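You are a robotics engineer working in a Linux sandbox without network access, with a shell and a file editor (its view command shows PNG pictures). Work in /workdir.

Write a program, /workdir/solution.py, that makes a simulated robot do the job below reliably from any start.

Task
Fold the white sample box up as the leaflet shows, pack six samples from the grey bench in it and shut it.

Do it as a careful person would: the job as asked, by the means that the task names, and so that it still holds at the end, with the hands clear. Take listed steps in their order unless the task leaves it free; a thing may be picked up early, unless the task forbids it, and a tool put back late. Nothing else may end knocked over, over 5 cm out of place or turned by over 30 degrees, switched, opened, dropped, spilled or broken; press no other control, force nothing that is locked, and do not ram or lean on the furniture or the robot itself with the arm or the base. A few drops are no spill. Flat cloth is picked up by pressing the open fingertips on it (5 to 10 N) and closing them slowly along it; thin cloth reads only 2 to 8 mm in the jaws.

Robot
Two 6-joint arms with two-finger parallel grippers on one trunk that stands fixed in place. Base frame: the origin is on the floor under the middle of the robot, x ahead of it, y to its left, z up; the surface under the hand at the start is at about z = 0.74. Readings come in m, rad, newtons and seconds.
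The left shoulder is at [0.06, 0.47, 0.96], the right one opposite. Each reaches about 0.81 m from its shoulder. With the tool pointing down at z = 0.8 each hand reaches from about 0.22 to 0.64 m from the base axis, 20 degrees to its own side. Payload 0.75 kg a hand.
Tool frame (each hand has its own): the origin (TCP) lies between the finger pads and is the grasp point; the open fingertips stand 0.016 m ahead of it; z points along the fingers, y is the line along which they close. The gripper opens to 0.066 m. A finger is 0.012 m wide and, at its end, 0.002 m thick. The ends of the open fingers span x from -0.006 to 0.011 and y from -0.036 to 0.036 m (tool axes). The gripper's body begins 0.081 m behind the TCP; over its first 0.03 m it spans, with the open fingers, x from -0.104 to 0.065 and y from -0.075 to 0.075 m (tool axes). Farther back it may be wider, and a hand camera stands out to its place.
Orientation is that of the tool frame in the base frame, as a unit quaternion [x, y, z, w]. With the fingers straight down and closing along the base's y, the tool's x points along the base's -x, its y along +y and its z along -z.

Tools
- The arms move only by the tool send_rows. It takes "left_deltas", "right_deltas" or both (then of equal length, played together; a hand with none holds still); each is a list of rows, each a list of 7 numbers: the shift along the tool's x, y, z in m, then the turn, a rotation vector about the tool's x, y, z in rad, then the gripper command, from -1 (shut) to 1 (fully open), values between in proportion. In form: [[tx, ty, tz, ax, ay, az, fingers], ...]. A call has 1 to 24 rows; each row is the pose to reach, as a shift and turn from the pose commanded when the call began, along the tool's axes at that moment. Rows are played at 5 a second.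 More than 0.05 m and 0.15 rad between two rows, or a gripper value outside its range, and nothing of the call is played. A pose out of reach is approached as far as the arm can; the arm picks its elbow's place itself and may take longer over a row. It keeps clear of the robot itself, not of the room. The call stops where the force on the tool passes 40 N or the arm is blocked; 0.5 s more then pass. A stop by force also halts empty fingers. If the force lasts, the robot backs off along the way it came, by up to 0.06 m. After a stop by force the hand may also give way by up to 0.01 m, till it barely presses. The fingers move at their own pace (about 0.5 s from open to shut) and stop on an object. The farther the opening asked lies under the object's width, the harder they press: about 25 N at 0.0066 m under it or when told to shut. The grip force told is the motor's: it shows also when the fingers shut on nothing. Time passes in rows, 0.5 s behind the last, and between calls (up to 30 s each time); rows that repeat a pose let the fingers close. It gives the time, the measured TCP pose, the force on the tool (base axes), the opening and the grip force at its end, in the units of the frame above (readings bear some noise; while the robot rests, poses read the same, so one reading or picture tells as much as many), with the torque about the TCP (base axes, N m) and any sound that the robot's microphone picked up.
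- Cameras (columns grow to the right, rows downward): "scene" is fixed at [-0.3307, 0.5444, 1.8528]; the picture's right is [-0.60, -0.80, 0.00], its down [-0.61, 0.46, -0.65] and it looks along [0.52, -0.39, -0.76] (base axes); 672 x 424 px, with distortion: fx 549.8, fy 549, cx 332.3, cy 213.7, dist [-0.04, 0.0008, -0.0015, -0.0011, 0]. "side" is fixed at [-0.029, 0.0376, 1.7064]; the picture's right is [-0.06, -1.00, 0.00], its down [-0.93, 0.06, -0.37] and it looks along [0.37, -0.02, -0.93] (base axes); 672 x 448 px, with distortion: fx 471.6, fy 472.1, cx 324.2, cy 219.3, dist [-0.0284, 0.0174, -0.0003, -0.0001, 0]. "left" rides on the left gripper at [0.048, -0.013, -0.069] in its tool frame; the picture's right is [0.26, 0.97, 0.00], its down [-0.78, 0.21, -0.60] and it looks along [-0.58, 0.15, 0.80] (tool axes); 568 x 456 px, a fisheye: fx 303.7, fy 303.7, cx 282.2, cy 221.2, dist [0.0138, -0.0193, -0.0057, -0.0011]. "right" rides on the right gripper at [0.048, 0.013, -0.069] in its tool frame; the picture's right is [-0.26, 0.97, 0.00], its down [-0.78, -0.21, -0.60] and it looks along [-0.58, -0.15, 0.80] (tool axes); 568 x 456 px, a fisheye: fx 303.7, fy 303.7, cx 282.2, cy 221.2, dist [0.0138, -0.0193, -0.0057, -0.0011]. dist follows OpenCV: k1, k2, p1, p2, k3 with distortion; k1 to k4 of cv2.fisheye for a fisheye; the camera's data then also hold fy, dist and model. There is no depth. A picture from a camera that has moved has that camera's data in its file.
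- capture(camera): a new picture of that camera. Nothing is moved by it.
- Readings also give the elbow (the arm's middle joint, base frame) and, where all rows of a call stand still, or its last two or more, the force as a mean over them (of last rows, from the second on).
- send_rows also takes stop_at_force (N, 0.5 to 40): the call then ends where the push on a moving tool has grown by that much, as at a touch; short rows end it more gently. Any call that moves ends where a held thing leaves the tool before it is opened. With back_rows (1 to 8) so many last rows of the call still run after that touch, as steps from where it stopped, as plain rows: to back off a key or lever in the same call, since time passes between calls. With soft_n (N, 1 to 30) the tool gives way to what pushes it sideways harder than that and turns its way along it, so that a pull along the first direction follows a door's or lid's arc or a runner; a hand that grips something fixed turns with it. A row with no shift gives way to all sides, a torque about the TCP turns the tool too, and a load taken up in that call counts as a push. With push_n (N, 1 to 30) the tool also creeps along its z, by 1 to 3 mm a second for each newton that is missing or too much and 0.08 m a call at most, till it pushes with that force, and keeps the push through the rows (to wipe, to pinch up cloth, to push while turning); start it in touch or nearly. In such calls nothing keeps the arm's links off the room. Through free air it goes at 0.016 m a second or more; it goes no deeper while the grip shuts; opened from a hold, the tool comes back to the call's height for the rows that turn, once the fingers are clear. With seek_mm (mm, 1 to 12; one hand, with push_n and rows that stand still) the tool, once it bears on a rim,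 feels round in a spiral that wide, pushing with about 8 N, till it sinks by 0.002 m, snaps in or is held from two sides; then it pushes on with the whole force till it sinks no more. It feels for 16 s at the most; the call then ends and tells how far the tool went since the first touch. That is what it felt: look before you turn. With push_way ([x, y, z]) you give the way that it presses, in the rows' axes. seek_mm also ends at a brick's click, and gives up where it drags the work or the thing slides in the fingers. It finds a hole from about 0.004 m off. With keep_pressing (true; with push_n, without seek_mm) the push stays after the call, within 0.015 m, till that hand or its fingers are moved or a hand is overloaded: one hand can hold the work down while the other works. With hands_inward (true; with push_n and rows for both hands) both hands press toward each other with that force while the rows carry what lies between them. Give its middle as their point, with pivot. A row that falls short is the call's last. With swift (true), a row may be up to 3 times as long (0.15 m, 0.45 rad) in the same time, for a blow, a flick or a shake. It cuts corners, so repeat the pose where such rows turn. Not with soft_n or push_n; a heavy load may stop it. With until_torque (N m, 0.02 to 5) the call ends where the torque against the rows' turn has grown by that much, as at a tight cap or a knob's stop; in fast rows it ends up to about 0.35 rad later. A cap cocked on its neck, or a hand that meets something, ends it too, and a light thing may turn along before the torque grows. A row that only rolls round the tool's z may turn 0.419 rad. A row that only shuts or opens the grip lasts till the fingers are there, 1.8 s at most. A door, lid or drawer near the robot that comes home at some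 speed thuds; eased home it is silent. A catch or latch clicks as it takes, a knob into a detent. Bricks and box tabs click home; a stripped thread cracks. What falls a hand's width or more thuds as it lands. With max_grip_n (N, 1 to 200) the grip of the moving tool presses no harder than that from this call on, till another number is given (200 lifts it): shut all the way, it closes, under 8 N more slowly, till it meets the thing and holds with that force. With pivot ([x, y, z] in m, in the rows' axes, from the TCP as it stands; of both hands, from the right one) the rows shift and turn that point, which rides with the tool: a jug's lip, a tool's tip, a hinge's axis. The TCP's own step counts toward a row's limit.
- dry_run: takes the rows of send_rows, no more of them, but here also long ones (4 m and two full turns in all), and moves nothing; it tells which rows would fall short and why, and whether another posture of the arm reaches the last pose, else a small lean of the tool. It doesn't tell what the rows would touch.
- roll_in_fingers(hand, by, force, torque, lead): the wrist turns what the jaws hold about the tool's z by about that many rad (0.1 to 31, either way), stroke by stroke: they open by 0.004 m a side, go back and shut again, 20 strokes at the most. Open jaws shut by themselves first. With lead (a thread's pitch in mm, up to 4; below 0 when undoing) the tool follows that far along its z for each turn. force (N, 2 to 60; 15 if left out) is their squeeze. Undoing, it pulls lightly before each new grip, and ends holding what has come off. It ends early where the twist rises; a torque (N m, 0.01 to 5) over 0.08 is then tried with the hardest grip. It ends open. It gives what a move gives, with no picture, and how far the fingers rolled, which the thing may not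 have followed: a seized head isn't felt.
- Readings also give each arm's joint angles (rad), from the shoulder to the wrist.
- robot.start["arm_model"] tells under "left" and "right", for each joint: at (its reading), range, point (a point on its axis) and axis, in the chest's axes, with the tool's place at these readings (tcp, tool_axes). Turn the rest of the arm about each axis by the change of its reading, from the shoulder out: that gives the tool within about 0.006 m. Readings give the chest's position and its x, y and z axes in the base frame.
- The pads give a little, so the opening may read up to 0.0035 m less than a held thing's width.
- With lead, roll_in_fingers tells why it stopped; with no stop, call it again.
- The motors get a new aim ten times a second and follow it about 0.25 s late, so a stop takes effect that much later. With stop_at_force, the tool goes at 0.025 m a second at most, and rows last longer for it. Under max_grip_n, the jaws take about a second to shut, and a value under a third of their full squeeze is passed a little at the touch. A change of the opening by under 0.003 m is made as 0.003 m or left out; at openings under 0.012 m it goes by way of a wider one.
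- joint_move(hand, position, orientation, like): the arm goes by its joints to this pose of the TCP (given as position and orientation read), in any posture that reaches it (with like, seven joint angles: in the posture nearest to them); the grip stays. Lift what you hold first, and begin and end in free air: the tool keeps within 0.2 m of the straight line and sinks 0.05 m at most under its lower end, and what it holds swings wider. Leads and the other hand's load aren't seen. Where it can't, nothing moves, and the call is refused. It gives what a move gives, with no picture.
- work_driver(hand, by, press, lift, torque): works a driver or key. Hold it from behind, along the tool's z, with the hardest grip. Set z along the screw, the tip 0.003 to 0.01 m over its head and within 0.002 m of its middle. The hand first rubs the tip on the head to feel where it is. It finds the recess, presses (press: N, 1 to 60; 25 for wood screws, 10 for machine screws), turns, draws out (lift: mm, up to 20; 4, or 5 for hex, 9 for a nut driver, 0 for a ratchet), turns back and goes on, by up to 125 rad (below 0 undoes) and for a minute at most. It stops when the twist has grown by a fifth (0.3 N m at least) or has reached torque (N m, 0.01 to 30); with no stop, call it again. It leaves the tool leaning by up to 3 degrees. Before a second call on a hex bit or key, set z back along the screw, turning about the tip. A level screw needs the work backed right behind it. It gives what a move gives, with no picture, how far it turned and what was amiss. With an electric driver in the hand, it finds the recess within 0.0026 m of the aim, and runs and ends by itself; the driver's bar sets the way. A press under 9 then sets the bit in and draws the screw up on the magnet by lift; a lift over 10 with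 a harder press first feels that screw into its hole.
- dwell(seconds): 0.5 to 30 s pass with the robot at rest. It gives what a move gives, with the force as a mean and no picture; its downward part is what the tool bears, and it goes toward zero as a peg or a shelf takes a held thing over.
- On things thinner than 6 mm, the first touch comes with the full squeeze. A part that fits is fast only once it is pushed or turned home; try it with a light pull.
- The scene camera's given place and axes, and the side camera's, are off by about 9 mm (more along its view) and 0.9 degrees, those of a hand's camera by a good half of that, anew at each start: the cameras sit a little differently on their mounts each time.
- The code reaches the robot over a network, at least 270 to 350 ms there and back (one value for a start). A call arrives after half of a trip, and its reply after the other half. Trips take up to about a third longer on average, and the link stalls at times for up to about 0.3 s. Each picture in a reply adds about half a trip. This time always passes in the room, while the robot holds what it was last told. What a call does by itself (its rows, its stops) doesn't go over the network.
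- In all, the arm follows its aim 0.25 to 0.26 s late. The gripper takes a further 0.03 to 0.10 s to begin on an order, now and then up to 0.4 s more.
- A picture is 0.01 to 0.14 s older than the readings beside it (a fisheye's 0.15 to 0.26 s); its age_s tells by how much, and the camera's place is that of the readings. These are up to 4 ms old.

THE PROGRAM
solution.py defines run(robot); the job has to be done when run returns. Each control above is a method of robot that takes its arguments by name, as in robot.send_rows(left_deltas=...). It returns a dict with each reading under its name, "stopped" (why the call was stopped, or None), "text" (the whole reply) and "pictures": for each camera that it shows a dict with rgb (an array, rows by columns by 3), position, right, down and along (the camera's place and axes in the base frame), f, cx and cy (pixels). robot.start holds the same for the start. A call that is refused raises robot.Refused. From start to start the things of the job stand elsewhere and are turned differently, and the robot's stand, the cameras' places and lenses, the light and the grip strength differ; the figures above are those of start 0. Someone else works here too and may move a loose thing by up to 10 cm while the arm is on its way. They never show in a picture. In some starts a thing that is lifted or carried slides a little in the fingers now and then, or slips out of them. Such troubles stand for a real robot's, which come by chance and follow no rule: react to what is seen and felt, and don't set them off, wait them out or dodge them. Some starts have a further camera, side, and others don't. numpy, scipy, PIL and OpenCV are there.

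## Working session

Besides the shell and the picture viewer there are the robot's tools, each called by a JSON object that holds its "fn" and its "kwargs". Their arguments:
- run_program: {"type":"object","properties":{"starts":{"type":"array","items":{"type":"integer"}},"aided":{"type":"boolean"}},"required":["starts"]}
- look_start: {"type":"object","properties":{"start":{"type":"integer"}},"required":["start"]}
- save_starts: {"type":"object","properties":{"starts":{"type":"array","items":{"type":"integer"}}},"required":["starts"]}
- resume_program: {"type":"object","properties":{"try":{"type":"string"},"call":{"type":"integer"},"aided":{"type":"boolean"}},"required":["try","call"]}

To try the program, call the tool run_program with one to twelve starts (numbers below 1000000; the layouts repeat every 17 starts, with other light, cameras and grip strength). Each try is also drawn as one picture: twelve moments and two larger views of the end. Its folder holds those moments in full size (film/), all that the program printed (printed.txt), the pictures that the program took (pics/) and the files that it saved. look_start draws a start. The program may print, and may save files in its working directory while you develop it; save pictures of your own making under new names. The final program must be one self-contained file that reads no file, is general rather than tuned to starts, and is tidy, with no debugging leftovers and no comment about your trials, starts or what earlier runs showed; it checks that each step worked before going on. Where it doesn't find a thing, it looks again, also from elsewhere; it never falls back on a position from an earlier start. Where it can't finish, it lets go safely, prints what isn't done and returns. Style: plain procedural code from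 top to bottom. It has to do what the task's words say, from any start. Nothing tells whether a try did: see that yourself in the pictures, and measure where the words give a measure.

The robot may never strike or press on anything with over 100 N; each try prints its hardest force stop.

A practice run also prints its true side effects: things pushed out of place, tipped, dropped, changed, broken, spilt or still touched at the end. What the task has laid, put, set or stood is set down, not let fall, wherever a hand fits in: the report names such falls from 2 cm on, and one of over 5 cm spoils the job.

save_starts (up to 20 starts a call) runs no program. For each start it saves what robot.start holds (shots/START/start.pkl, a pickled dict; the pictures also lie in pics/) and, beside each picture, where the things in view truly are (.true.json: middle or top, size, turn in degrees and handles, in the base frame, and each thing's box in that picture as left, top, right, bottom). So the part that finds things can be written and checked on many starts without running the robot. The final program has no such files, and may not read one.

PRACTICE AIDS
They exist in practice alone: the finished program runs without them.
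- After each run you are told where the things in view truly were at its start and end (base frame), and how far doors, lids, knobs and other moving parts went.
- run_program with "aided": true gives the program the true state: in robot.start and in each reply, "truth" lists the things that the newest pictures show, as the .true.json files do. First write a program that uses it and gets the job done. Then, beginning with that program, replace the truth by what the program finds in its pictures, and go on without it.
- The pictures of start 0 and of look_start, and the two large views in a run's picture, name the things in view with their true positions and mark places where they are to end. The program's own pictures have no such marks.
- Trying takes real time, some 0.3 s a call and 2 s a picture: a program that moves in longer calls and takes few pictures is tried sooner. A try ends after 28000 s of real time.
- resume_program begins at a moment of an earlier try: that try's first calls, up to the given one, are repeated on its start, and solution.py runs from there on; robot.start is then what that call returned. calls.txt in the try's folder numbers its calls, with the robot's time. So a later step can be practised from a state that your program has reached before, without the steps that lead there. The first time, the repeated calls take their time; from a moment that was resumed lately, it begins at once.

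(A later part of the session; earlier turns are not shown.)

```bash
cd /workdir; ls; wc -l src/*.py; ls runs | tail -12
```

```text
__pycache__
ba.py
build.sh
dev.py
errm.py
errm2.py
exp.py
exp_a.py
exp_empty.py
exp_trial.py
fing.py
flat.py
kin.py
lg.py
mont.py
mot0.py
off.py
old
ov.py
pics
pv.py
res.py
runs
shots
solution.py
src
start0
sub.py
t_cal.py
t_find.py
t_fric.py
t_kp.py
t_kp2.py
tmp
top.py
  241 src/a_geom.py
  265 src/b_see.py
   95 src/bb_find.py
  252 src/c_move.py
  109 src/d_look.py
  102 src/e_samples.py
  330 src/f_tray.py
  289 src/g_lid.py
   55 src/h_run.py
  214 src/x_dev.py
 1952 total
070_start0
070_start1
070_start10
070_start3
070_start4
070_start6
071_start10
071_start11
071_start12
071_start15
071_start3
071_start4
```

```bash
cd /workdir; cat src/c_move.py src/d_look.py
```

```text
# ---------------------------------------------------------------- moving

def joint_lags(hand, q):
    """How far each joint sags under the arm's weight, and how far its friction holds it back, in rad."""
    frames = chain(hand, q)
    points = np.array([frames[1][:3, 3], frames[2][:3, 3], frames[4][:3, 3], put(frames[6], [-0.015, 0, -0.1])])
    weights = np.array([4.0, 6.1, 6.9, 6.1])
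    load = np.zeros(6)
    for j, first in ((1, 0), (2, 1), (3, 3), (4, 3)):
        load[j] = np.cross(weights[first:] @ (points[first:] - frames[j][:3, 3]), -Z) @ frames[j][:3, :3] @ AXES[j] * SIGN[hand][j]
    return load * [0, 0.0026, 0.0025, 0.012, 0.012, 0], [0.0035, 0.003, 0.004, 0.002, 0.002, 0.005] + abs(load) * [0, 0.0013, 0.0013, 0, 0, 0]


def note(reply):
    S["reply"] = reply
    S["clicks"] += str(reply.get("heard")).count("click")
    for hand in HANDS:
        q = np.delete(reply[hand + "_joint angles"], 2)
        S["q"][hand] = joints_for(hand, frame(chain(hand, q)[-1][:3, :3], reply[hand + "_position"] + S["tcp_fix"][hand] @ chain(hand, q)[-1][:3, :3].T), q)
    return reply


def begin(robot):
    start = robot.start
    S.update(robot=robot, q={}, aim={}, goal={}, drag={}, strain={}, mount={}, tcp_fix={}, opening={}, pins={}, doubts={}, lost=True, adrift=set(HANDS), clicks=0)
    begin_estimate()
    for hand in HANDS:
        model = start["arm_model"][hand]
        q = np.delete(model["at"], 2)
        T = chain(hand, q)[-1]
        S["mount"][hand] = inv(T) @ given_pose(start["pictures"][hand])
        S["tcp_fix"][hand] = (T[:3, 3] - model["tcp"] - start["chest position"]) @ T[:3, :3]
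        S["q"][hand], S["goal"][hand], S["opening"][hand] = q, q, JAW
        S["drag"][hand] = S["strain"][hand] = np.zeros(6)
    S["reply"] = start


def solve(hand, T, like):
    """The joint readings at which the tool truly is at T."""
    q = joints_for(hand, T, like)
    for _ in range(3):
        q = joints_for(hand, T @ inv(true_tool(hand, q)) @ chain(hand, q)[-1], q)
    return q


def where(hand):
    return true_tool(hand, S["q"][hand])


def meant(hand):
    return true_tool(hand, S["goal"][hand])


def told(hand, q):
    """The pose to command for joint angles q."""
    return chain(hand, q)[-1] @ frame(p=-S["tcp_fix"][hand])


def swing(hand, T):
    """Go to T by the joints, through free air. After this the commanded pose is known exactly."""
    q = solve(hand, T, S["goal"][hand])
    aim = told(hand, q - joint_lags(hand, q)[0])
    S["adrift"].discard(hand)
    note(S["robot"].joint_move(hand=hand, position=aim[:3, 3].tolist(), like=np.insert(q, 2, 0).tolist(),
                               orientation=Rotation.from_matrix(aim[:3, :3]).as_quat().tolist()))
    S["aim"][hand], S["goal"][hand], S["drag"][hand], S["strain"][hand] = aim, q, np.zeros(6), np.zeros(6)


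def between(A, B, step=0.025, degrees=6):
    count = int(max(np.linalg.norm(B[:3, 3] - A[:3, 3]) / step, np.degrees(np.linalg.norm(rotvec(A[:3, :3].T @ B[:3, :3]))) / degrees)) + 1
    return [blend(A, B, (k + 1) / count) for k in range(count)]


def row(T, opening=None, force=None, at=None):
    """One row: the tool's true pose, the jaws' opening, and a force that the hand is to exert at a point."""
    return T, opening, np.zeros(6) if force is None else np.r_[np.cross(put(T, TIP) if at is None else at, force), force]


def command(hand, T, opening, wrench):
    """The pose and grip to command for a row. It leads the joints' sag and friction, and the force asked for."""
    q = solve(hand, T, S["goal"][hand])
    strain = GIVE * SIGN[hand] * [wrench @ twists(F)[:, :3] @ axis for F, axis in zip(chain(hand, q), AXES)]
    S["drag"][hand] = np.clip(S["drag"][hand] + (q + strain - S["goal"][hand] - S["strain"][hand]) / 0.002, -1, 1)
    S["goal"][hand], S["strain"][hand] = q, strain
    S["opening"][hand] = S["opening"][hand] if opening is None else opening
    sag, friction = joint_lags(hand, q)
    return told(hand, q + strain - sag + 0.9 * friction * S["drag"][hand]), np.clip(2 * S["opening"][hand] / JAW - 1, -1, 1)


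BODY = np.array([(x, y, z) for z, xs, ys in ((-76, (-22, 22), (-75, 75)), (-69, (65,), (-25, 25)), (-85, (-104,), (-22, 22)))
                 for x in xs for y in ys]) * MM


def body_gap(T):
    """How far the hand's body keeps from the bench and from the robot's platform."""
    x, _, z = put(T, BODY).T
    return min((z - BENCH).min(), np.maximum(x - 0.18, z - 0.83).min())


def send(steps, **options):
    """Send the first of these steps, {hand: (pose, grip)}, as rows. Gives the reply and the step that each row leads to."""
    rows, leads, last = {hand: [] for hand in steps[0]}, [], dict(S["aim"])
    for k, step in enumerate(steps):
        parts = max(len(between(last[hand], aim, 0.048, 8.4)) for hand, (aim, _) in step.items())
        if len(leads) + parts > 24:
            break
        for hand, (aim, grip) in step.items():
            deltas = [inv(S["aim"][hand]) @ blend(last[hand], aim, (i + 1) / parts) for i in range(parts)]
            rows[hand] += [[*D[:3, 3].tolist(), *rotvec(D[:3, :3]).tolist(), float(grip)] for D in deltas]
            last[hand] = aim
        leads += [k] * parts
    expect(leads, "an arm would have to swing too far at once")
    reply = note(S["robot"].send_rows(**{hand + "_deltas": rows[hand] for hand in rows}, **options))
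    S["aim"] = last
    return reply, leads


def play(paths, **options):
    """Play rows, {hand: [row, ...]}, while a hand that pins keeps pressing."""
    expect(all(body_gap(T) > min(0.004, body_gap(meant(hand)) - 0.002) for hand in paths for T, _, _ in paths[hand]), "a hand would come too low")
    steps = [dict(S["pins"], **{hand: command(hand, *path[min(k, len(path) - 1)]) for hand, path in paths.items()})
             for k in range(max(len(path) for path in paths.values()))]
    while steps:
        reply, leads = send(steps, **options)
        done = leads[-1] + 1
        if reply["stopped"] or any("out of reach" in key for key in reply):
            for hand in HANDS if reply["stopped"] else paths:
                S["aim"][hand] = told(hand, S["q"][hand] - joint_lags(hand, S["q"][hand])[0])
                S["adrift"].add(hand)
            if "left the tool" not in str(reply["stopped"]):
                for hand in set(HANDS) - set(S["pins"]) | set(paths):
                    S["goal"][hand], S["strain"][hand] = S["q"][hand], np.zeros(6)
                raise Setback(reply["stopped"] or "a pose was out of reach")
            done = leads[max(0, int(re.search(r"row (\d+)", reply["text"]).group(1)) - 2)]
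        steps = steps[done:]


def toward(hand, T, opening=None, step=0.01):
    """Rows that lead straight to T."""
    return [row(P, opening) for P in between(meant(hand), T, step)]


def move(hand, T, opening=None, step=0.02):
    play({hand: toward(hand, T, opening, step)})


def settle(hand, T, within=0.0008, tries=3):
    """Bring the fingertips to T against the joints' friction."""
    for _ in range(tries):
        if np.linalg.norm(put(where(hand), TIP) - put(T, TIP)) < within:
            break
        q = solve(hand, T, S["goal"][hand])
        miss = q - S["q"][hand]
        sag, friction = joint_lags(hand, q)
        lead = joints_for(hand, S["aim"][hand] @ frame(p=S["tcp_fix"][hand]), q) - S["q"][hand] + sag
        way = np.sign(miss) * (abs(miss) > 0.0008)
        lead = np.where(way == 0, lead, way * np.maximum(lead * way, 0.8 * friction))
        aim = told(hand, q - sag + lead)
        delta = inv(S["aim"][hand]) @ aim
        row = np.r_[delta[:3, 3], rotvec(delta[:3, :3]), np.clip(2 * S["opening"][hand] / JAW - 1, -1, 1)].tolist()
        S["aim"][hand], S["goal"][hand], S["drag"][hand] = aim, q, np.clip(lead / friction, -1, 1)
        note(S["robot"].send_rows(**{hand + "_deltas": [row, row]}))


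def picture(name):
    return prepare(name, S["robot"].capture(camera=name)["pictures"][name])


def pose_at(point, along, closing):
    """The tool pose with the middle of its fingertips at a point, its fingers and its jaws in these directions."""
    z = unit(along)
    y = unit(np.asarray(closing, float) - z * np.dot(closing, z))
    R = np.array([np.cross(y, z), y, z]).T
    return frame(R, point - R @ TIP)


def view_pose(hand, target, distance, along, closing):
    """The tool pose whose camera has the target a little above the middle of its picture."""
    R = pose_at(target, along, closing)[:3, :3]
    return frame(R, target - R @ (S["mount"][hand][:3, 3] + distance * unit(S["mount"][hand][:3, :3] @ [0, -0.25, 1])))


def finger_at(point, along, closing, opening):
    """The tool pose with the inner edge of one fingertip at a point; the other finger lies toward `closing`."""
    T = pose_at(point, along, closing)
    return shifted(T, T[:3, 1] * opening / 2)


def flipped(T, stalk):
    """The same grip, turned so that the side with the long camera stalk faces that way."""
    if T[:3, 0] @ stalk <= 0:
        return T
    return pose_at(put(T, TIP), T[:3, 2], -T[:3, 1])


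def travel(hand, T, opening=None, height=0.09):
    """Up, across by the joints with the fingertips at least this high, and down to T."""
    start = meant(hand)
    up, over = (shifted(P, Z * max(0, BENCH + height - put(P, TIP)[2])) for P in (start, T))
    a, b = solve(hand, up, S["goal"][hand]), solve(hand, over, None)
    across = [true_tool(hand, q) for q in np.linspace(a, b, 13)]
    count = max(len(between(P, Q, 0.04 / 12, 7.5 / 12)) for P, Q in zip(across, across[1:]))
    across = [true_tool(hand, q) for q in np.linspace(a, b, count + 1)[1:]]
    across = [shifted(P, Z * max(0, BENCH + height - put(P, TIP)[2])) for P in across]
    rows = [row(P) for P in between(start, up, 0.02)]
    if hand in S["adrift"]:
        play({hand: rows})
        swing(hand, up)
        rows = []
    play({hand: rows + [row(P, opening) for P in across + between(over, T, 0.02)]})


def own_side(hand):
    return np.sign(SHOULDER[hand][1])


def outward(hand, point):
    """The level direction from a hand's shoulder to a point."""
    return unit((point - SHOULDER[hand]) * [1, 1, 0])


def reach_slack(hand, T):
    q = solve(hand, T, None)
    return slack(q) - 20 * np.linalg.norm(true_tool(hand, q)[:3, 3] - T[:3, 3])


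def withdraw(hand):
    """Take a hand out of the way, over the lid if that stands up."""
    T = pose_at([0.33, 0.38 * own_side(hand), 0.98], -Z, Y)
    if len(between(meant(hand), T)) > 1 or hand in S["adrift"]:
        travel(hand, T, height=0.22 if hand == "left" and fold_angles()["back wall"] > 10 else 0.09)


def make_room(hand):
    """Withdraw the other hand, unless it holds the box."""
    for other in set(HANDS) - {hand} - set(S["pins"]):
        withdraw(other)


def keep_pressing(hand):
    """From now on this hand's last row is repeated in every call."""
    S["pins"][hand] = S["aim"][hand], 2 * S["opening"][hand] / JAW - 1


def let_go(hand, back=0.03):
    """Stop pressing, open the jaws and draw the fingers back the way they point."""
    pressed = S["pins"].pop(hand, None) and S["opening"][hand] > S["reply"][hand + "_width"] - 0.003
    T, loose = meant(hand), min(JAW, S["reply"][hand + "_width"] + 0.02)
    rows = [row(T)] * 2 + [row(T, loose)] * 3 * (not pressed)
    play({hand: rows + [row(P) for P in between(T, T @ frame(p=-Z * back), 0.012)]}, max_grip_n=200)


# ---------------------------------------------------------------- looking at the box

def on_box(x, y, z=0):
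    return put(box_pose(), np.array([x, y, z]) * MM)


def box_way(x, y, z=0):
    return box_pose()[:3, :3] @ unit([x, y, z])


def ray(out, degrees):
    """The direction that many degrees up and over from `out`."""
    return out * np.cos(np.radians(degrees)) + Z * np.sin(np.radians(degrees))


def angle_of(name):
    return fold_angles()[name]


def panel(name, changes=()):
    """The frame of a panel, with some folds at other angles."""
    return panel_frames(box_pose(), dict(fold_angles(), **dict(changes)))[name]


def on_panel(name, x, y, changes=()):
    """Where a point of the blank's underside (mm) is, and the direction in which its panel folds."""
    T = panel(name, changes)
    return put(T, [x * MM, y * MM, 0]), T[:3, 2]


def set_box(T, shift, degrees):
    S["x"][SLOT["box"]] = [0, 0, rotvec(T[:3, :3])[2], *T[:2, 3], 0]
    forget_box(shift, degrees)


def doubt(names, choices):
    """What is done next may leave these folds at any of these angles."""
    S["doubts"][tuple(names)] = list(choices)


def look(camera, doubts=None):
    """Take a picture and bring the estimate into line with it. A poor match counts only if it shows much and the box was free to move."""
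    pic = picture(camera)
    result = match_box(pic, doubts or {})
    good = result["good"]
    if good.sum() >= max(20, len(good) / 2):
        accept(result)
    else:
        expect(doubts is None and (len(good) < 60 or S["pins"]), "the box is not as I expected it")
    return pic


def check_folds(camera):
    """Look, and settle the folds that are in doubt."""
    pic = look(camera, S["doubts"])
    S["doubts"] = {}
    return pic


def hover(hand, x, y, distance, height):
    """Bring a hand's camera over this part of the box, as steeply as the arm's reach allows."""
    target = on_box(x, y, 20)
    out = outward(hand, target)
    poses = (view_pose(hand, target, distance, -Z + lean * out, np.cross(Z, out)) for lean in np.arange(-0.2, 1.5, 0.1))
    T = next((T for T in poses if reach_slack(hand, T) > 0.25), None)
    expect(T is not None, "the box is out of reach")
    make_room(hand)
    travel(hand, T, JAW, height)


def inspect(hand, x, y):
    hover(hand, x, y, 0.23, 0.09)
    return check_folds(hand)


def find_box():
    """Look for the box from high above. If it is lost, search the whole bench with all cameras first."""
    if S["lost"]:
        set_box(frame(p=[0.42, 0.1, BENCH]), 0, 0)
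        search_box([picture(name) for name in S["robot"].start["pictures"]], 0.6, 60)
    S["lost"] = True
    hand = "left" if on_box(0, 0)[1] > -0.08 else "right"
    hover(hand, 0, 20, 0.33, 0.22)
    search_box([picture(hand)], 0.12, 24)
    check_folds(hand)
    S["lost"] = False


def survey(again):
    """Find the blank, and learn from it where the hands and cameras truly are."""
    if not again:
        for hand in HANDS:
            pic = prepare(hand, S["robot"].start["pictures"][hand])
            accept(fit(pic, finger_edges, (20, 12, 6, 3, 3), S["x"], 1))
            swing(hand, where(hand))
        withdraw("right")
        find_box()
    for target, along, closing in (((0, 0), (0, 0, -1), Y), ((0, 30), (0, -0.3, -1), X), ((-20, 20), (0.4, 0, -1), X + Y), ((0, 0), (0, -0.2, -1), Y - X)):
        travel("left", view_pose("left", on_box(*target), 0.21, along, closing))
        look("left")
    withdraw("left")
    for along, closing in (((0.3, 0.6, -1), Y - X), ((0.2, 0.7, -1), Y), ((0.3, 0.4, -1), 0.3 * Y - X)):
        T = view_pose("right", on_box(0, -110), 0.25, along, closing)
        while reach_slack("right", T) < 0.1:
            T = shifted(T, -0.02 * outward("right", T[:3, 3]))
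        travel("right", T)
        look("right")
```

```bash
cd /workdir; cat src/f_tray.py
```

```text
# ---------------------------------------------------------------- holding and sliding the box

def tips_on(hand, point, twist=0.0):
    """Both fingertips on a level face, with the hand leaning toward its shoulder as far as its reach needs."""
    lean = np.arcsin(np.clip((np.linalg.norm((point - SHOULDER[hand])[:2]) - 0.52) / 0.216, 0.1, 0.72))
    out = turn(Z, twist) @ outward(hand, point)
    return pose_at(point + Z * 0.005 * np.sin(lean), ray(out, np.degrees(lean) - 90), np.cross(Z, out))


def slide(spots, motion, press, opening=JAW):
    """Press fingertips on something, {hand: point}, and carry them through a motion along the bench and a little beyond, as they slip."""
    ends = {}
    for hand, start in spots.items():
        way = put(motion, start) - start
        end = start + way + (0.1 * way + unit(way) * min(0.008, np.linalg.norm(way))) * (len(spots) - 0.85)
        twist = np.degrees(rotvec(motion[:3, :3])[2] - np.arcsin(np.cross(outward(hand, start), outward(hand, end))[2]))
        ends[hand] = tips_on(hand, start, -twist / 2), tips_on(hand, end, twist / 2), (0.55 * unit(way) - Z) * press
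        travel(hand, shifted(ends[hand][0], Z * 0.025), opening)
    count, paths = max(len(between(A, B, 0.012, 2.5)) for A, B, _ in ends.values()), {}
    for hand, (A, B, drag) in ends.items():
        rows = [row(shifted(A, Z * up)) for up in (0.017, 0.01, 0.005, 0.002, 0)] + [row(A, force=-Z * press * k) for k in (0.5, 1, 1)]
        rows += [row(blend(A, B, t), force=drag) for t in np.linspace(0, 1, count + 1)[1:]]
        paths[hand] = rows + [row(B, force=drag)] * 2 + [row(B, force=-Z * press)] + [row(shifted(B, Z * up)) for up in (0, 0.01, 0.025)]
    play(paths)


def shift_box(x, y):
    """Slide the box square to the robot, with its base's middle at x, y. Turning it takes both hands."""
    for _ in range(6):
        centre, askew = on_box(0, 0), abs(box_way(1, 0)[1]) > 0.06
        if not askew and (abs(centre[:2] - [x, y]) < [0.008, 0.012]).all():
            return
        if centre[1] < 0.15 and (askew or abs(centre[1] - y) > 0.05):
            spots, goal = {"left": on_box(0, 190, 3), "right": on_box(0, -45, 3)}, frame(p=[x, y, BENCH])
        else:
            spots, goal = {"left": on_box(0, 45, 3)}, frame(box_pose()[:3, :3], [min(x, centre[0]) if askew else x, y, BENCH])
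        slide(spots, goal @ inv(box_pose()), 11)
        set_box(goal, 0.01, 3)
        inspect("left", 0, 30)
    raise Setback("the box would not slide into place")


def pin(hand, x, y, z, lean, press, opening=0.06, stalk=-1, roll=0):
    """Hold the card down with the fingertips; the hand leans toward its own side."""
    def pose():
        side = own_side(hand)
        along = turn(box_way(0, 1), roll) @ turn(box_way(-side, 0), lean) @ -Z
        return flipped(pose_at(on_box(x, y, z + 5 * np.sin(np.radians(lean))), along, box_way(1, 0)), stalk * side * Y)

    if hand not in S["pins"]:
        make_room(hand)
        travel(hand, shifted(pose(), Z * 0.02), 0.06)
        look(hand)
        play({hand: [row(meant(hand), opening)] * 3 * (opening < 0.06) + toward(hand, pose(), step=0.006) + [row(pose(), force=-Z * press * k) for k in (0.3, 0.6, 1)]})
        keep_pressing(hand)


def unpin(hand):
    del S["pins"][hand]
    T = meant(hand)
    play({hand: [row(T, force=-Z * 8), row(T)] + [row(shifted(T, Z * up)) for up in (0.008, 0.02)]})


# ---------------------------------------------------------------- the sides

STARTED = 6


def rub_up(hand, name, edge, hinge, top, stalk, lean=0, follow=0.9):
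    """Carry a point of a panel's free edge up about a crease by `top` degrees, and down again.

    The jaws shut with little force, so that one fingertip bears steadily on the edge."""
    width = 0.048

    def rub(angle, opening=0.0, lift=0.0, down=0.0):
        out, pivot = box_way(*np.subtract(edge, hinge)), on_box(*hinge, 1.5)
        tip = on_panel(name, *edge)[0]
        tip[2] = max(tip[2] - 0.008, BENCH + (0.1 + 5 * np.sin(np.radians(lean))) * MM) + lift * MM
        force = (ray(out, angle + 90) * min(angle / 12, 1) * 0.25 / ((tip - pivot) @ out) - ray(out, angle) * 5) * (opening == 0)
        tip, R = put(about(pivot, np.cross(out, Z), angle), tip), turn(np.cross(out, Z), follow * angle)
        T = flipped(finger_at(tip, R @ turn(box_way(-own_side(hand), 0), lean) @ ray(out, 263), R @ -out, width), stalk)
        return row(T, opening, force - Z * down, tip)

    wide = width + 0.008
    travel(hand, *rub(0, wide, 30)[:2], height=0.07)
    look(hand)
    above = rub(0, wide, 5)[0]
    move(hand, above, step=0.01)
    settle(hand, above)
    for side in SIDES:
        doubt([side], range(0, 48, 2))
    flat = on_panel(name, *edge)[0][2] < BENCH + 0.004
    play({hand: [rub(0, wide, 2), rub(0, wide)] + [rub(0, wide, down=2 * flat)] * 2})
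    play({hand: [rub(0, down=2 * flat)] * 4}, max_grip_n=4)
    if flat:
        play({hand: [rub(0, down=down) for down in (10, 20, 20)]})
    play({hand: [rub(0, down=down * flat) for down in (10, 4, 0)] + [rub(angle) for angle in np.linspace(0, top / 3, 7)[1:]]})
    if S["reply"][hand + "_width"] > 0.004:
        play({hand: [rub(angle) for angle in np.linspace(top / 3, top, 9)[1:]]})
        play({hand: [rub(angle) for angle in np.linspace(top, 2, 10)[1:]]})
    T = meant(hand)
    play({hand: [row(T, JAW)] * 3 + [row(shifted(T, Z * 0.02))]}, max_grip_n=200)
    forget_box(0.002, 1)


def start_sides(again):
    """No finger gets under a flat side. Tip the blank up about each side's crease, which leaves that side raised a little."""
    if min(map(angle_of, SIDES)) < STARTED:
        shift_box(0.418, 0.122)
    if angle_of("left side") < STARTED:
        pin("right", -93, 10, 3, 35, 22, 0, roll=-12)
        rub_up("left", "right side", (141.4, 60), (-96.5, 60), 40 + 3 * again, Y)
        unpin("right")
        set_fold("left side", 15, 5)
        inspect("left", 0, 0)
        expect(angle_of("left side") >= STARTED, "the near side stayed flat")
    if angle_of("right side") < STARTED:
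        pin("left", 93, 20, 3, 25, 22, 0)
        rub_up("right", "left side", (-141.4, -55), (96.5, -55), 40 + 3 * again, Y, 25, 0)
        withdraw("right")
        unpin("left")
        set_fold("left side", 30, 10)
        set_fold("right side", 15, 5)
        inspect("left", 0, 0)
        expect(angle_of("right side") >= STARTED, "the far side stayed flat")


def press_over(name, press):
    """Push a raised side over, almost flat, with the inner face of one left finger. It springs back to upright."""
    across, opening, top = (1 if "right" in name else -1), 0.05, 166

    def push(angle, force=0.0, gap=0.0):
        out, origin = box_way(across, 0), on_box(96.5 * across, 40, 1.5)
        reach = np.interp(angle, [70, 100], [min(12, 45 * np.sin(np.radians(first)) - 0.5), 11])
        tip = origin + (ray(out, angle) * 45 + ray(out, angle - 90) * 1.5 - ray(out, max(angle, 85)) * reach + out * gap) * MM
        T = flipped(finger_at(tip, ray(out, np.interp(angle, [30, 90], [262, 269])), -out, opening), Y)
        return row(T, opening, ray(out, np.interp(angle, [15, 40, 60, 180], [175, 150, 155, 270])) * force, tip)

    first = angle_of(name)
    travel("left", shifted(push(first, gap=6)[0], Z * 0.04), opening)
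    look("left")
    first, ears = angle_of(name), [ear for ear in FOLDS if PANELS[ear][0] == name]
    doubt([name] + ears, stages((0, 0, 0), (72, 0, 0), (94, -43, -43), (100, -43, -43), step=2.5))
    rows = toward("left", push(first, gap=6)[0]) + [push(first, gap=6), push(first, gap=2), push(first, 3), push(first, 6)]
    play({"left": rows + [push(angle, 7) for angle in np.arange(first, 90, 6)]})
    play({"left": [push(angle, 5) for angle in np.linspace(max(first, 90), 135, 10)]})
    play({"left": [push(angle, np.interp(angle, [135, 152, top], [5, 8, press])) for angle in np.linspace(139, top, 14)]})
    play({"left": [push(top, press)] * 20})
    play({"left": [push(angle, 5 * (angle - 90) / (top - 90)) for angle in np.linspace(top, 80, 10)]})
    move("left", shifted(meant("left"), Z * 0.04), step=0.015)
    set_fold(name, 90, 4)
    for ear in ears:
        set_fold(ear, -39, 5)
    forget_box(0.001, 0.5)


def fold_sides(again):
    for name in SIDES[::-1]:
        if angle_of(name) < 85:
            pin("right", 0, -68, 3, 42, 24)
            press_over(name, 18 + 2 * again)
    if "right" in S["pins"]:
        unpin("right")
    inspect("left", 0, 0)
    expect(min(map(angle_of, SIDES)) > 84 - 2 * again, "a side does not stand upright")


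# ---------------------------------------------------------------- ears and the double front wall

# corners of the last 28 mm of a finger
FINGER = np.array([(3.5 + way * (5 + 0.34 * back), -thick, 16 - back) for back in (0, 28) for way in (-1, 1) for thick in (0.087 * back, 1.5 + 0.45 * back)]) * MM


def sweep_ear(hand, name, top, stalk):
    """Swing an ear in with one fingertip, low down, so that the side stays as it is."""
    across, along = (1 if "right" in name else -1), (1 if "back" in name else -1)
    opening, fingers = 0.062, turn(box_way(-own_side(hand), 0), 26) @ -Z

    def push(angle, force=0.0, gap=0.0):
        spot, inward = on_panel(name, across * 110, along * 123, {name: angle})
        T = finger_at(spot, fingers, box_way(-across, 0), opening)
        corners = put(T, FINGER - Y * opening / 2)
        return row(flipped(shifted(T, -inward * (((corners - spot) @ inward).max() + gap)), stalk * own_side(hand) * Y), opening, inward * force)

    travel(hand, shifted(push(angle_of(name), gap=0.01)[0], -fingers * 0.05), opening)
    look(hand)
    first = angle_of(name)
    doubt([name], range(-50, 100, 3))
    move(hand, shifted(push(first, gap=0.01)[0], -fingers * 0.045))
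    rows = toward(hand, push(first, gap=0.01)[0], step=0.012) + [push(first, gap=0.005)]
    play({hand: rows + [push(angle, 1.5) for angle in np.arange(first, 60, 8)]})
    play({hand: [push(angle, 1.5) for angle in np.linspace(max(first, 60), top, 12)] + [push(top, 1.5)]})
    play({hand: [push(angle) for angle in np.linspace(top, 85, 5)] + [row(shifted(push(75)[0], Z * up)) for up in (0.015, 0.04)]})
    set_fold(name, 0.55 * top - 4, 5)
    set_fold(PANELS[name][0], angle_of(PANELS[name][0]) - 3, 4)
    forget_box(0.001, 0.5)


def pin_base():
    if "left" not in S["pins"]:
        if min(map(angle_of, FRONT_EARS)) < 60 or len(between(box_pose(), frame(p=[0.41, -0.03, BENCH]), 0.025, 8)) > 1:
            shift_box(0.41, -0.03)
        pin("left", 0, 45, 3, 40, 23)


def fold_front_ears(again):
    for name in FRONT_EARS:
        if angle_of(name) < 68:
            pin_base()
            sweep_ear("right", name, 150 + 4 * again, -1)
    inspect("right", 0, -90)
    expect(min(map(angle_of, FRONT_EARS)) > 66, "a front ear did not stay in")


def front_state():
    """The front wall's angle, and that of the inner wall against it."""
    return angle_of("front wall"), angle_of("wall top") + angle_of("inner wall")


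def start_front(top):
    """Tip the tray up about the front crease by its near side, which leaves the front wall raised a little."""
    def grip():
        return flipped(pose_at(on_box(-96.5, 20, 24), turn(box_way(-1, 0), 40) @ -Z, box_way(1, 0)), -Y)

    pin("right", 0, -78, 3, 35, 22, 0)
    unpin("left")
    travel("left", grip() @ frame(p=-Z * 0.045), 0.036)
    look("left")
    T = grip()
    play({"left": toward("left", T) + [row(T)] + [row(T, 0)] * 4})
    expect(0.0008 < S["reply"]["left_width"] < 0.005, "I missed the near side")
    doubt(["front wall"], range(0, 24, 2))
    tipped = [row(about(on_box(0, -81.5, 1.5), box_way(1, 0), angle) @ about(put(T, TIP), box_way(1, 0), -0.2 * angle) @ T, 0, Z * min(2, angle / 5))
              for angle in np.linspace(0, top, 14)]
    play({"left": tipped + tipped[-1:] * 4})
    play({"left": tipped[::-1]})
    let_go("left", 0.045)
    set_fold("front wall", 0.45 * (top - 13), 4)
    forget_box(0.003, 1)
    unpin("right")


def roll_front():
    """Raise the front wall and roll the inner wall over the ears with the leading finger, till the jaws stand astride both."""
    def push(front, roll, force=0.0, gap=0.0):
        out, angle, top = box_way(0, -1), front + roll, np.clip(roll - 13, roll / 2, 90)
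        edge, inward = on_panel("inner wall", 0, -175.5, zip(FRONT, (front, top, roll - top)))
        lean = np.interp(angle, [30, 90], [32, 0])
        slope = max(angle, 114 - lean)
        reach = min(0.01, (edge[2] - BENCH - 0.003) / max(0.1, np.sin(np.radians(min(slope, 90)))))
        tip = edge - ray(out, slope) * reach + out * gap - inward * np.interp(angle, [180, 240], [0.001, 0])
        opening = np.clip((on_box(0, -83.5) - tip) @ out + np.interp(angle, [150, 200, 222], [0.016, 0.013, 0.002]), 0, JAW) * (angle > 130)
        T = flipped(finger_at(tip, ray(out, 270 - lean), out, opening), X)
        return row(T, opening, ray(out, 180 + front - np.interp(angle, [30, 90], [30, 0])) * force, tip)

    travel("right", shifted(push(*front_state(), gap=0.008)[0], Z * 0.03), 0)
    look("right")
    first = front_state()
    stops = [first] + [stop for stop in ((35, 22), (40, 60), (50, 85), (70, 85), (87, 85), (89, 110), (90, 135)) if sum(stop) > sum(first)]
    rows = toward("right", push(*first, gap=0.008)[0], step=0.008) + [push(*first, gap=gap) for gap in (0.008, 0.004, 0)] + [push(*first, 4)]
    play({"right": rows + [push(*p, 4) for p in stages(*stops[:2], step=4)]})
    play({"right": [push(*p, 4) for p in stages(*stops[1:], step=5)]})


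def astride(width, tilt, height, front=90, opening=None, down=0.0, pull=0.0):
    """The right hand's outer finger on the front wall, that high up it, and the other one over the inner wall."""
    out = box_way(0, -1)
    tip = on_box(0, -81.5, 1.5) + (ray(out, front) * (height - 1.5) + ray(out, front - 90) * 2) * MM
    T = flipped(finger_at(tip, ray(out, 270 - tilt), -out, width * MM), X)
    return row(T, width * MM if opening is None else opening, out * pull - Z * down)


def reroll_front():
    """Bring a front wall that has been rolled before, and has sprung back, between the jaws again."""
    travel("right", shifted(astride(62, 30, 36, 35)[0], Z * 0.04), 0.062)
    look("right")
    rows = toward("right", astride(62, 30, 36, 35)[0]) + [astride(62, 30, 36, front) for front in np.linspace(35, 90, 12)]
    play({"right": rows + [astride(*p, down=2) for p in stages((62, 30, 36), (44, 24, 35), (38, 8, 28), (35, -2, 25), step=4)]})


def latch():
    """Pinch the double wall together low down and tilt the hand, so that the tabs ride over the base to their slots."""
    for height, pull in ((13, 4), (12, 7), (11, 9), (11, 9)):
        play({"right": [astride(*p, down=5) for p in stages((33, -2, 24), (28, -2, height), step=3)] + [astride(28, -2, height, down=5)] * 2})
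        play({"right": [astride(width, tilt, height, 90, 0, 2, pull) for width, tilt in ((24, -2), (20, -2), (18, -2), (15, 1), (13, 4), (11, 8), (11, 8))]})
        if S["reply"]["right_width"] < 0.012:
            break
    expect(0.006 < S["reply"]["right_width"] < 0.012, "the inner wall did not come down")
    play({"right": [astride(11, tilt, 12, 90, 0) for tilt in (2, -3, -8)] + [astride(11, -4, 16, 90, 0.025)] * 3})
    move("right", shifted(meant("right"), Z * 0.06), step=0.015)
    for name, angle in zip(SIDES + FRONT_EARS + FRONT, (90, 90, 90, 90, 90, 82, 97)):
        set_fold(name, angle, 5 if angle != 90 else 1.5)
    forget_box(0.001, 0.5)


def pin_wall_top(press=22):
    pin("right", 0, -76, 48, 0, press, stalk=1)


def fold_front(again):
    pin_base()
    if on_panel("inner wall", 0, -175.5)[0][2] < BENCH + 0.006:
        start_front(40 + 3 * again)
        pin_base()
        inspect("right", 0, -110)
        expect(on_panel("inner wall", 0, -175.5)[0][2] > BENCH + 0.006, "the front wall stayed flat")
    doubt(FRONT, stages((0, 0, 0), (12, 0, 0), (15, 20, 5), (25, 40, 12), (50, 50, 40), (50, 40, 70), (52, 55, 75), (90, 80, 100), (90, 90, 90), step=3))
    if front_state()[1] < 78:
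        roll_front()
    else:
        reroll_front()
    latch()
    pin_wall_top(22 + 2 * min(again, 2))
    for name in FRONT:
        set_fold(name, 90, 1.5)
    expect(S["clicks"] >= 2 or again > 1, "the tabs did not click")
    unpin("left")


def fold_back_ears(again):
    for name in BACK_EARS:
        if angle_of(name) < 80:
            pin_wall_top()
            sweep_ear("left", name, 168 + 2 * again, 1)
    inspect("left", 0, 110)
    expect(min(map(angle_of, BACK_EARS)) > 79, "a back ear did not stay in")
    if "right" in S["pins"]:
        unpin("right")
```

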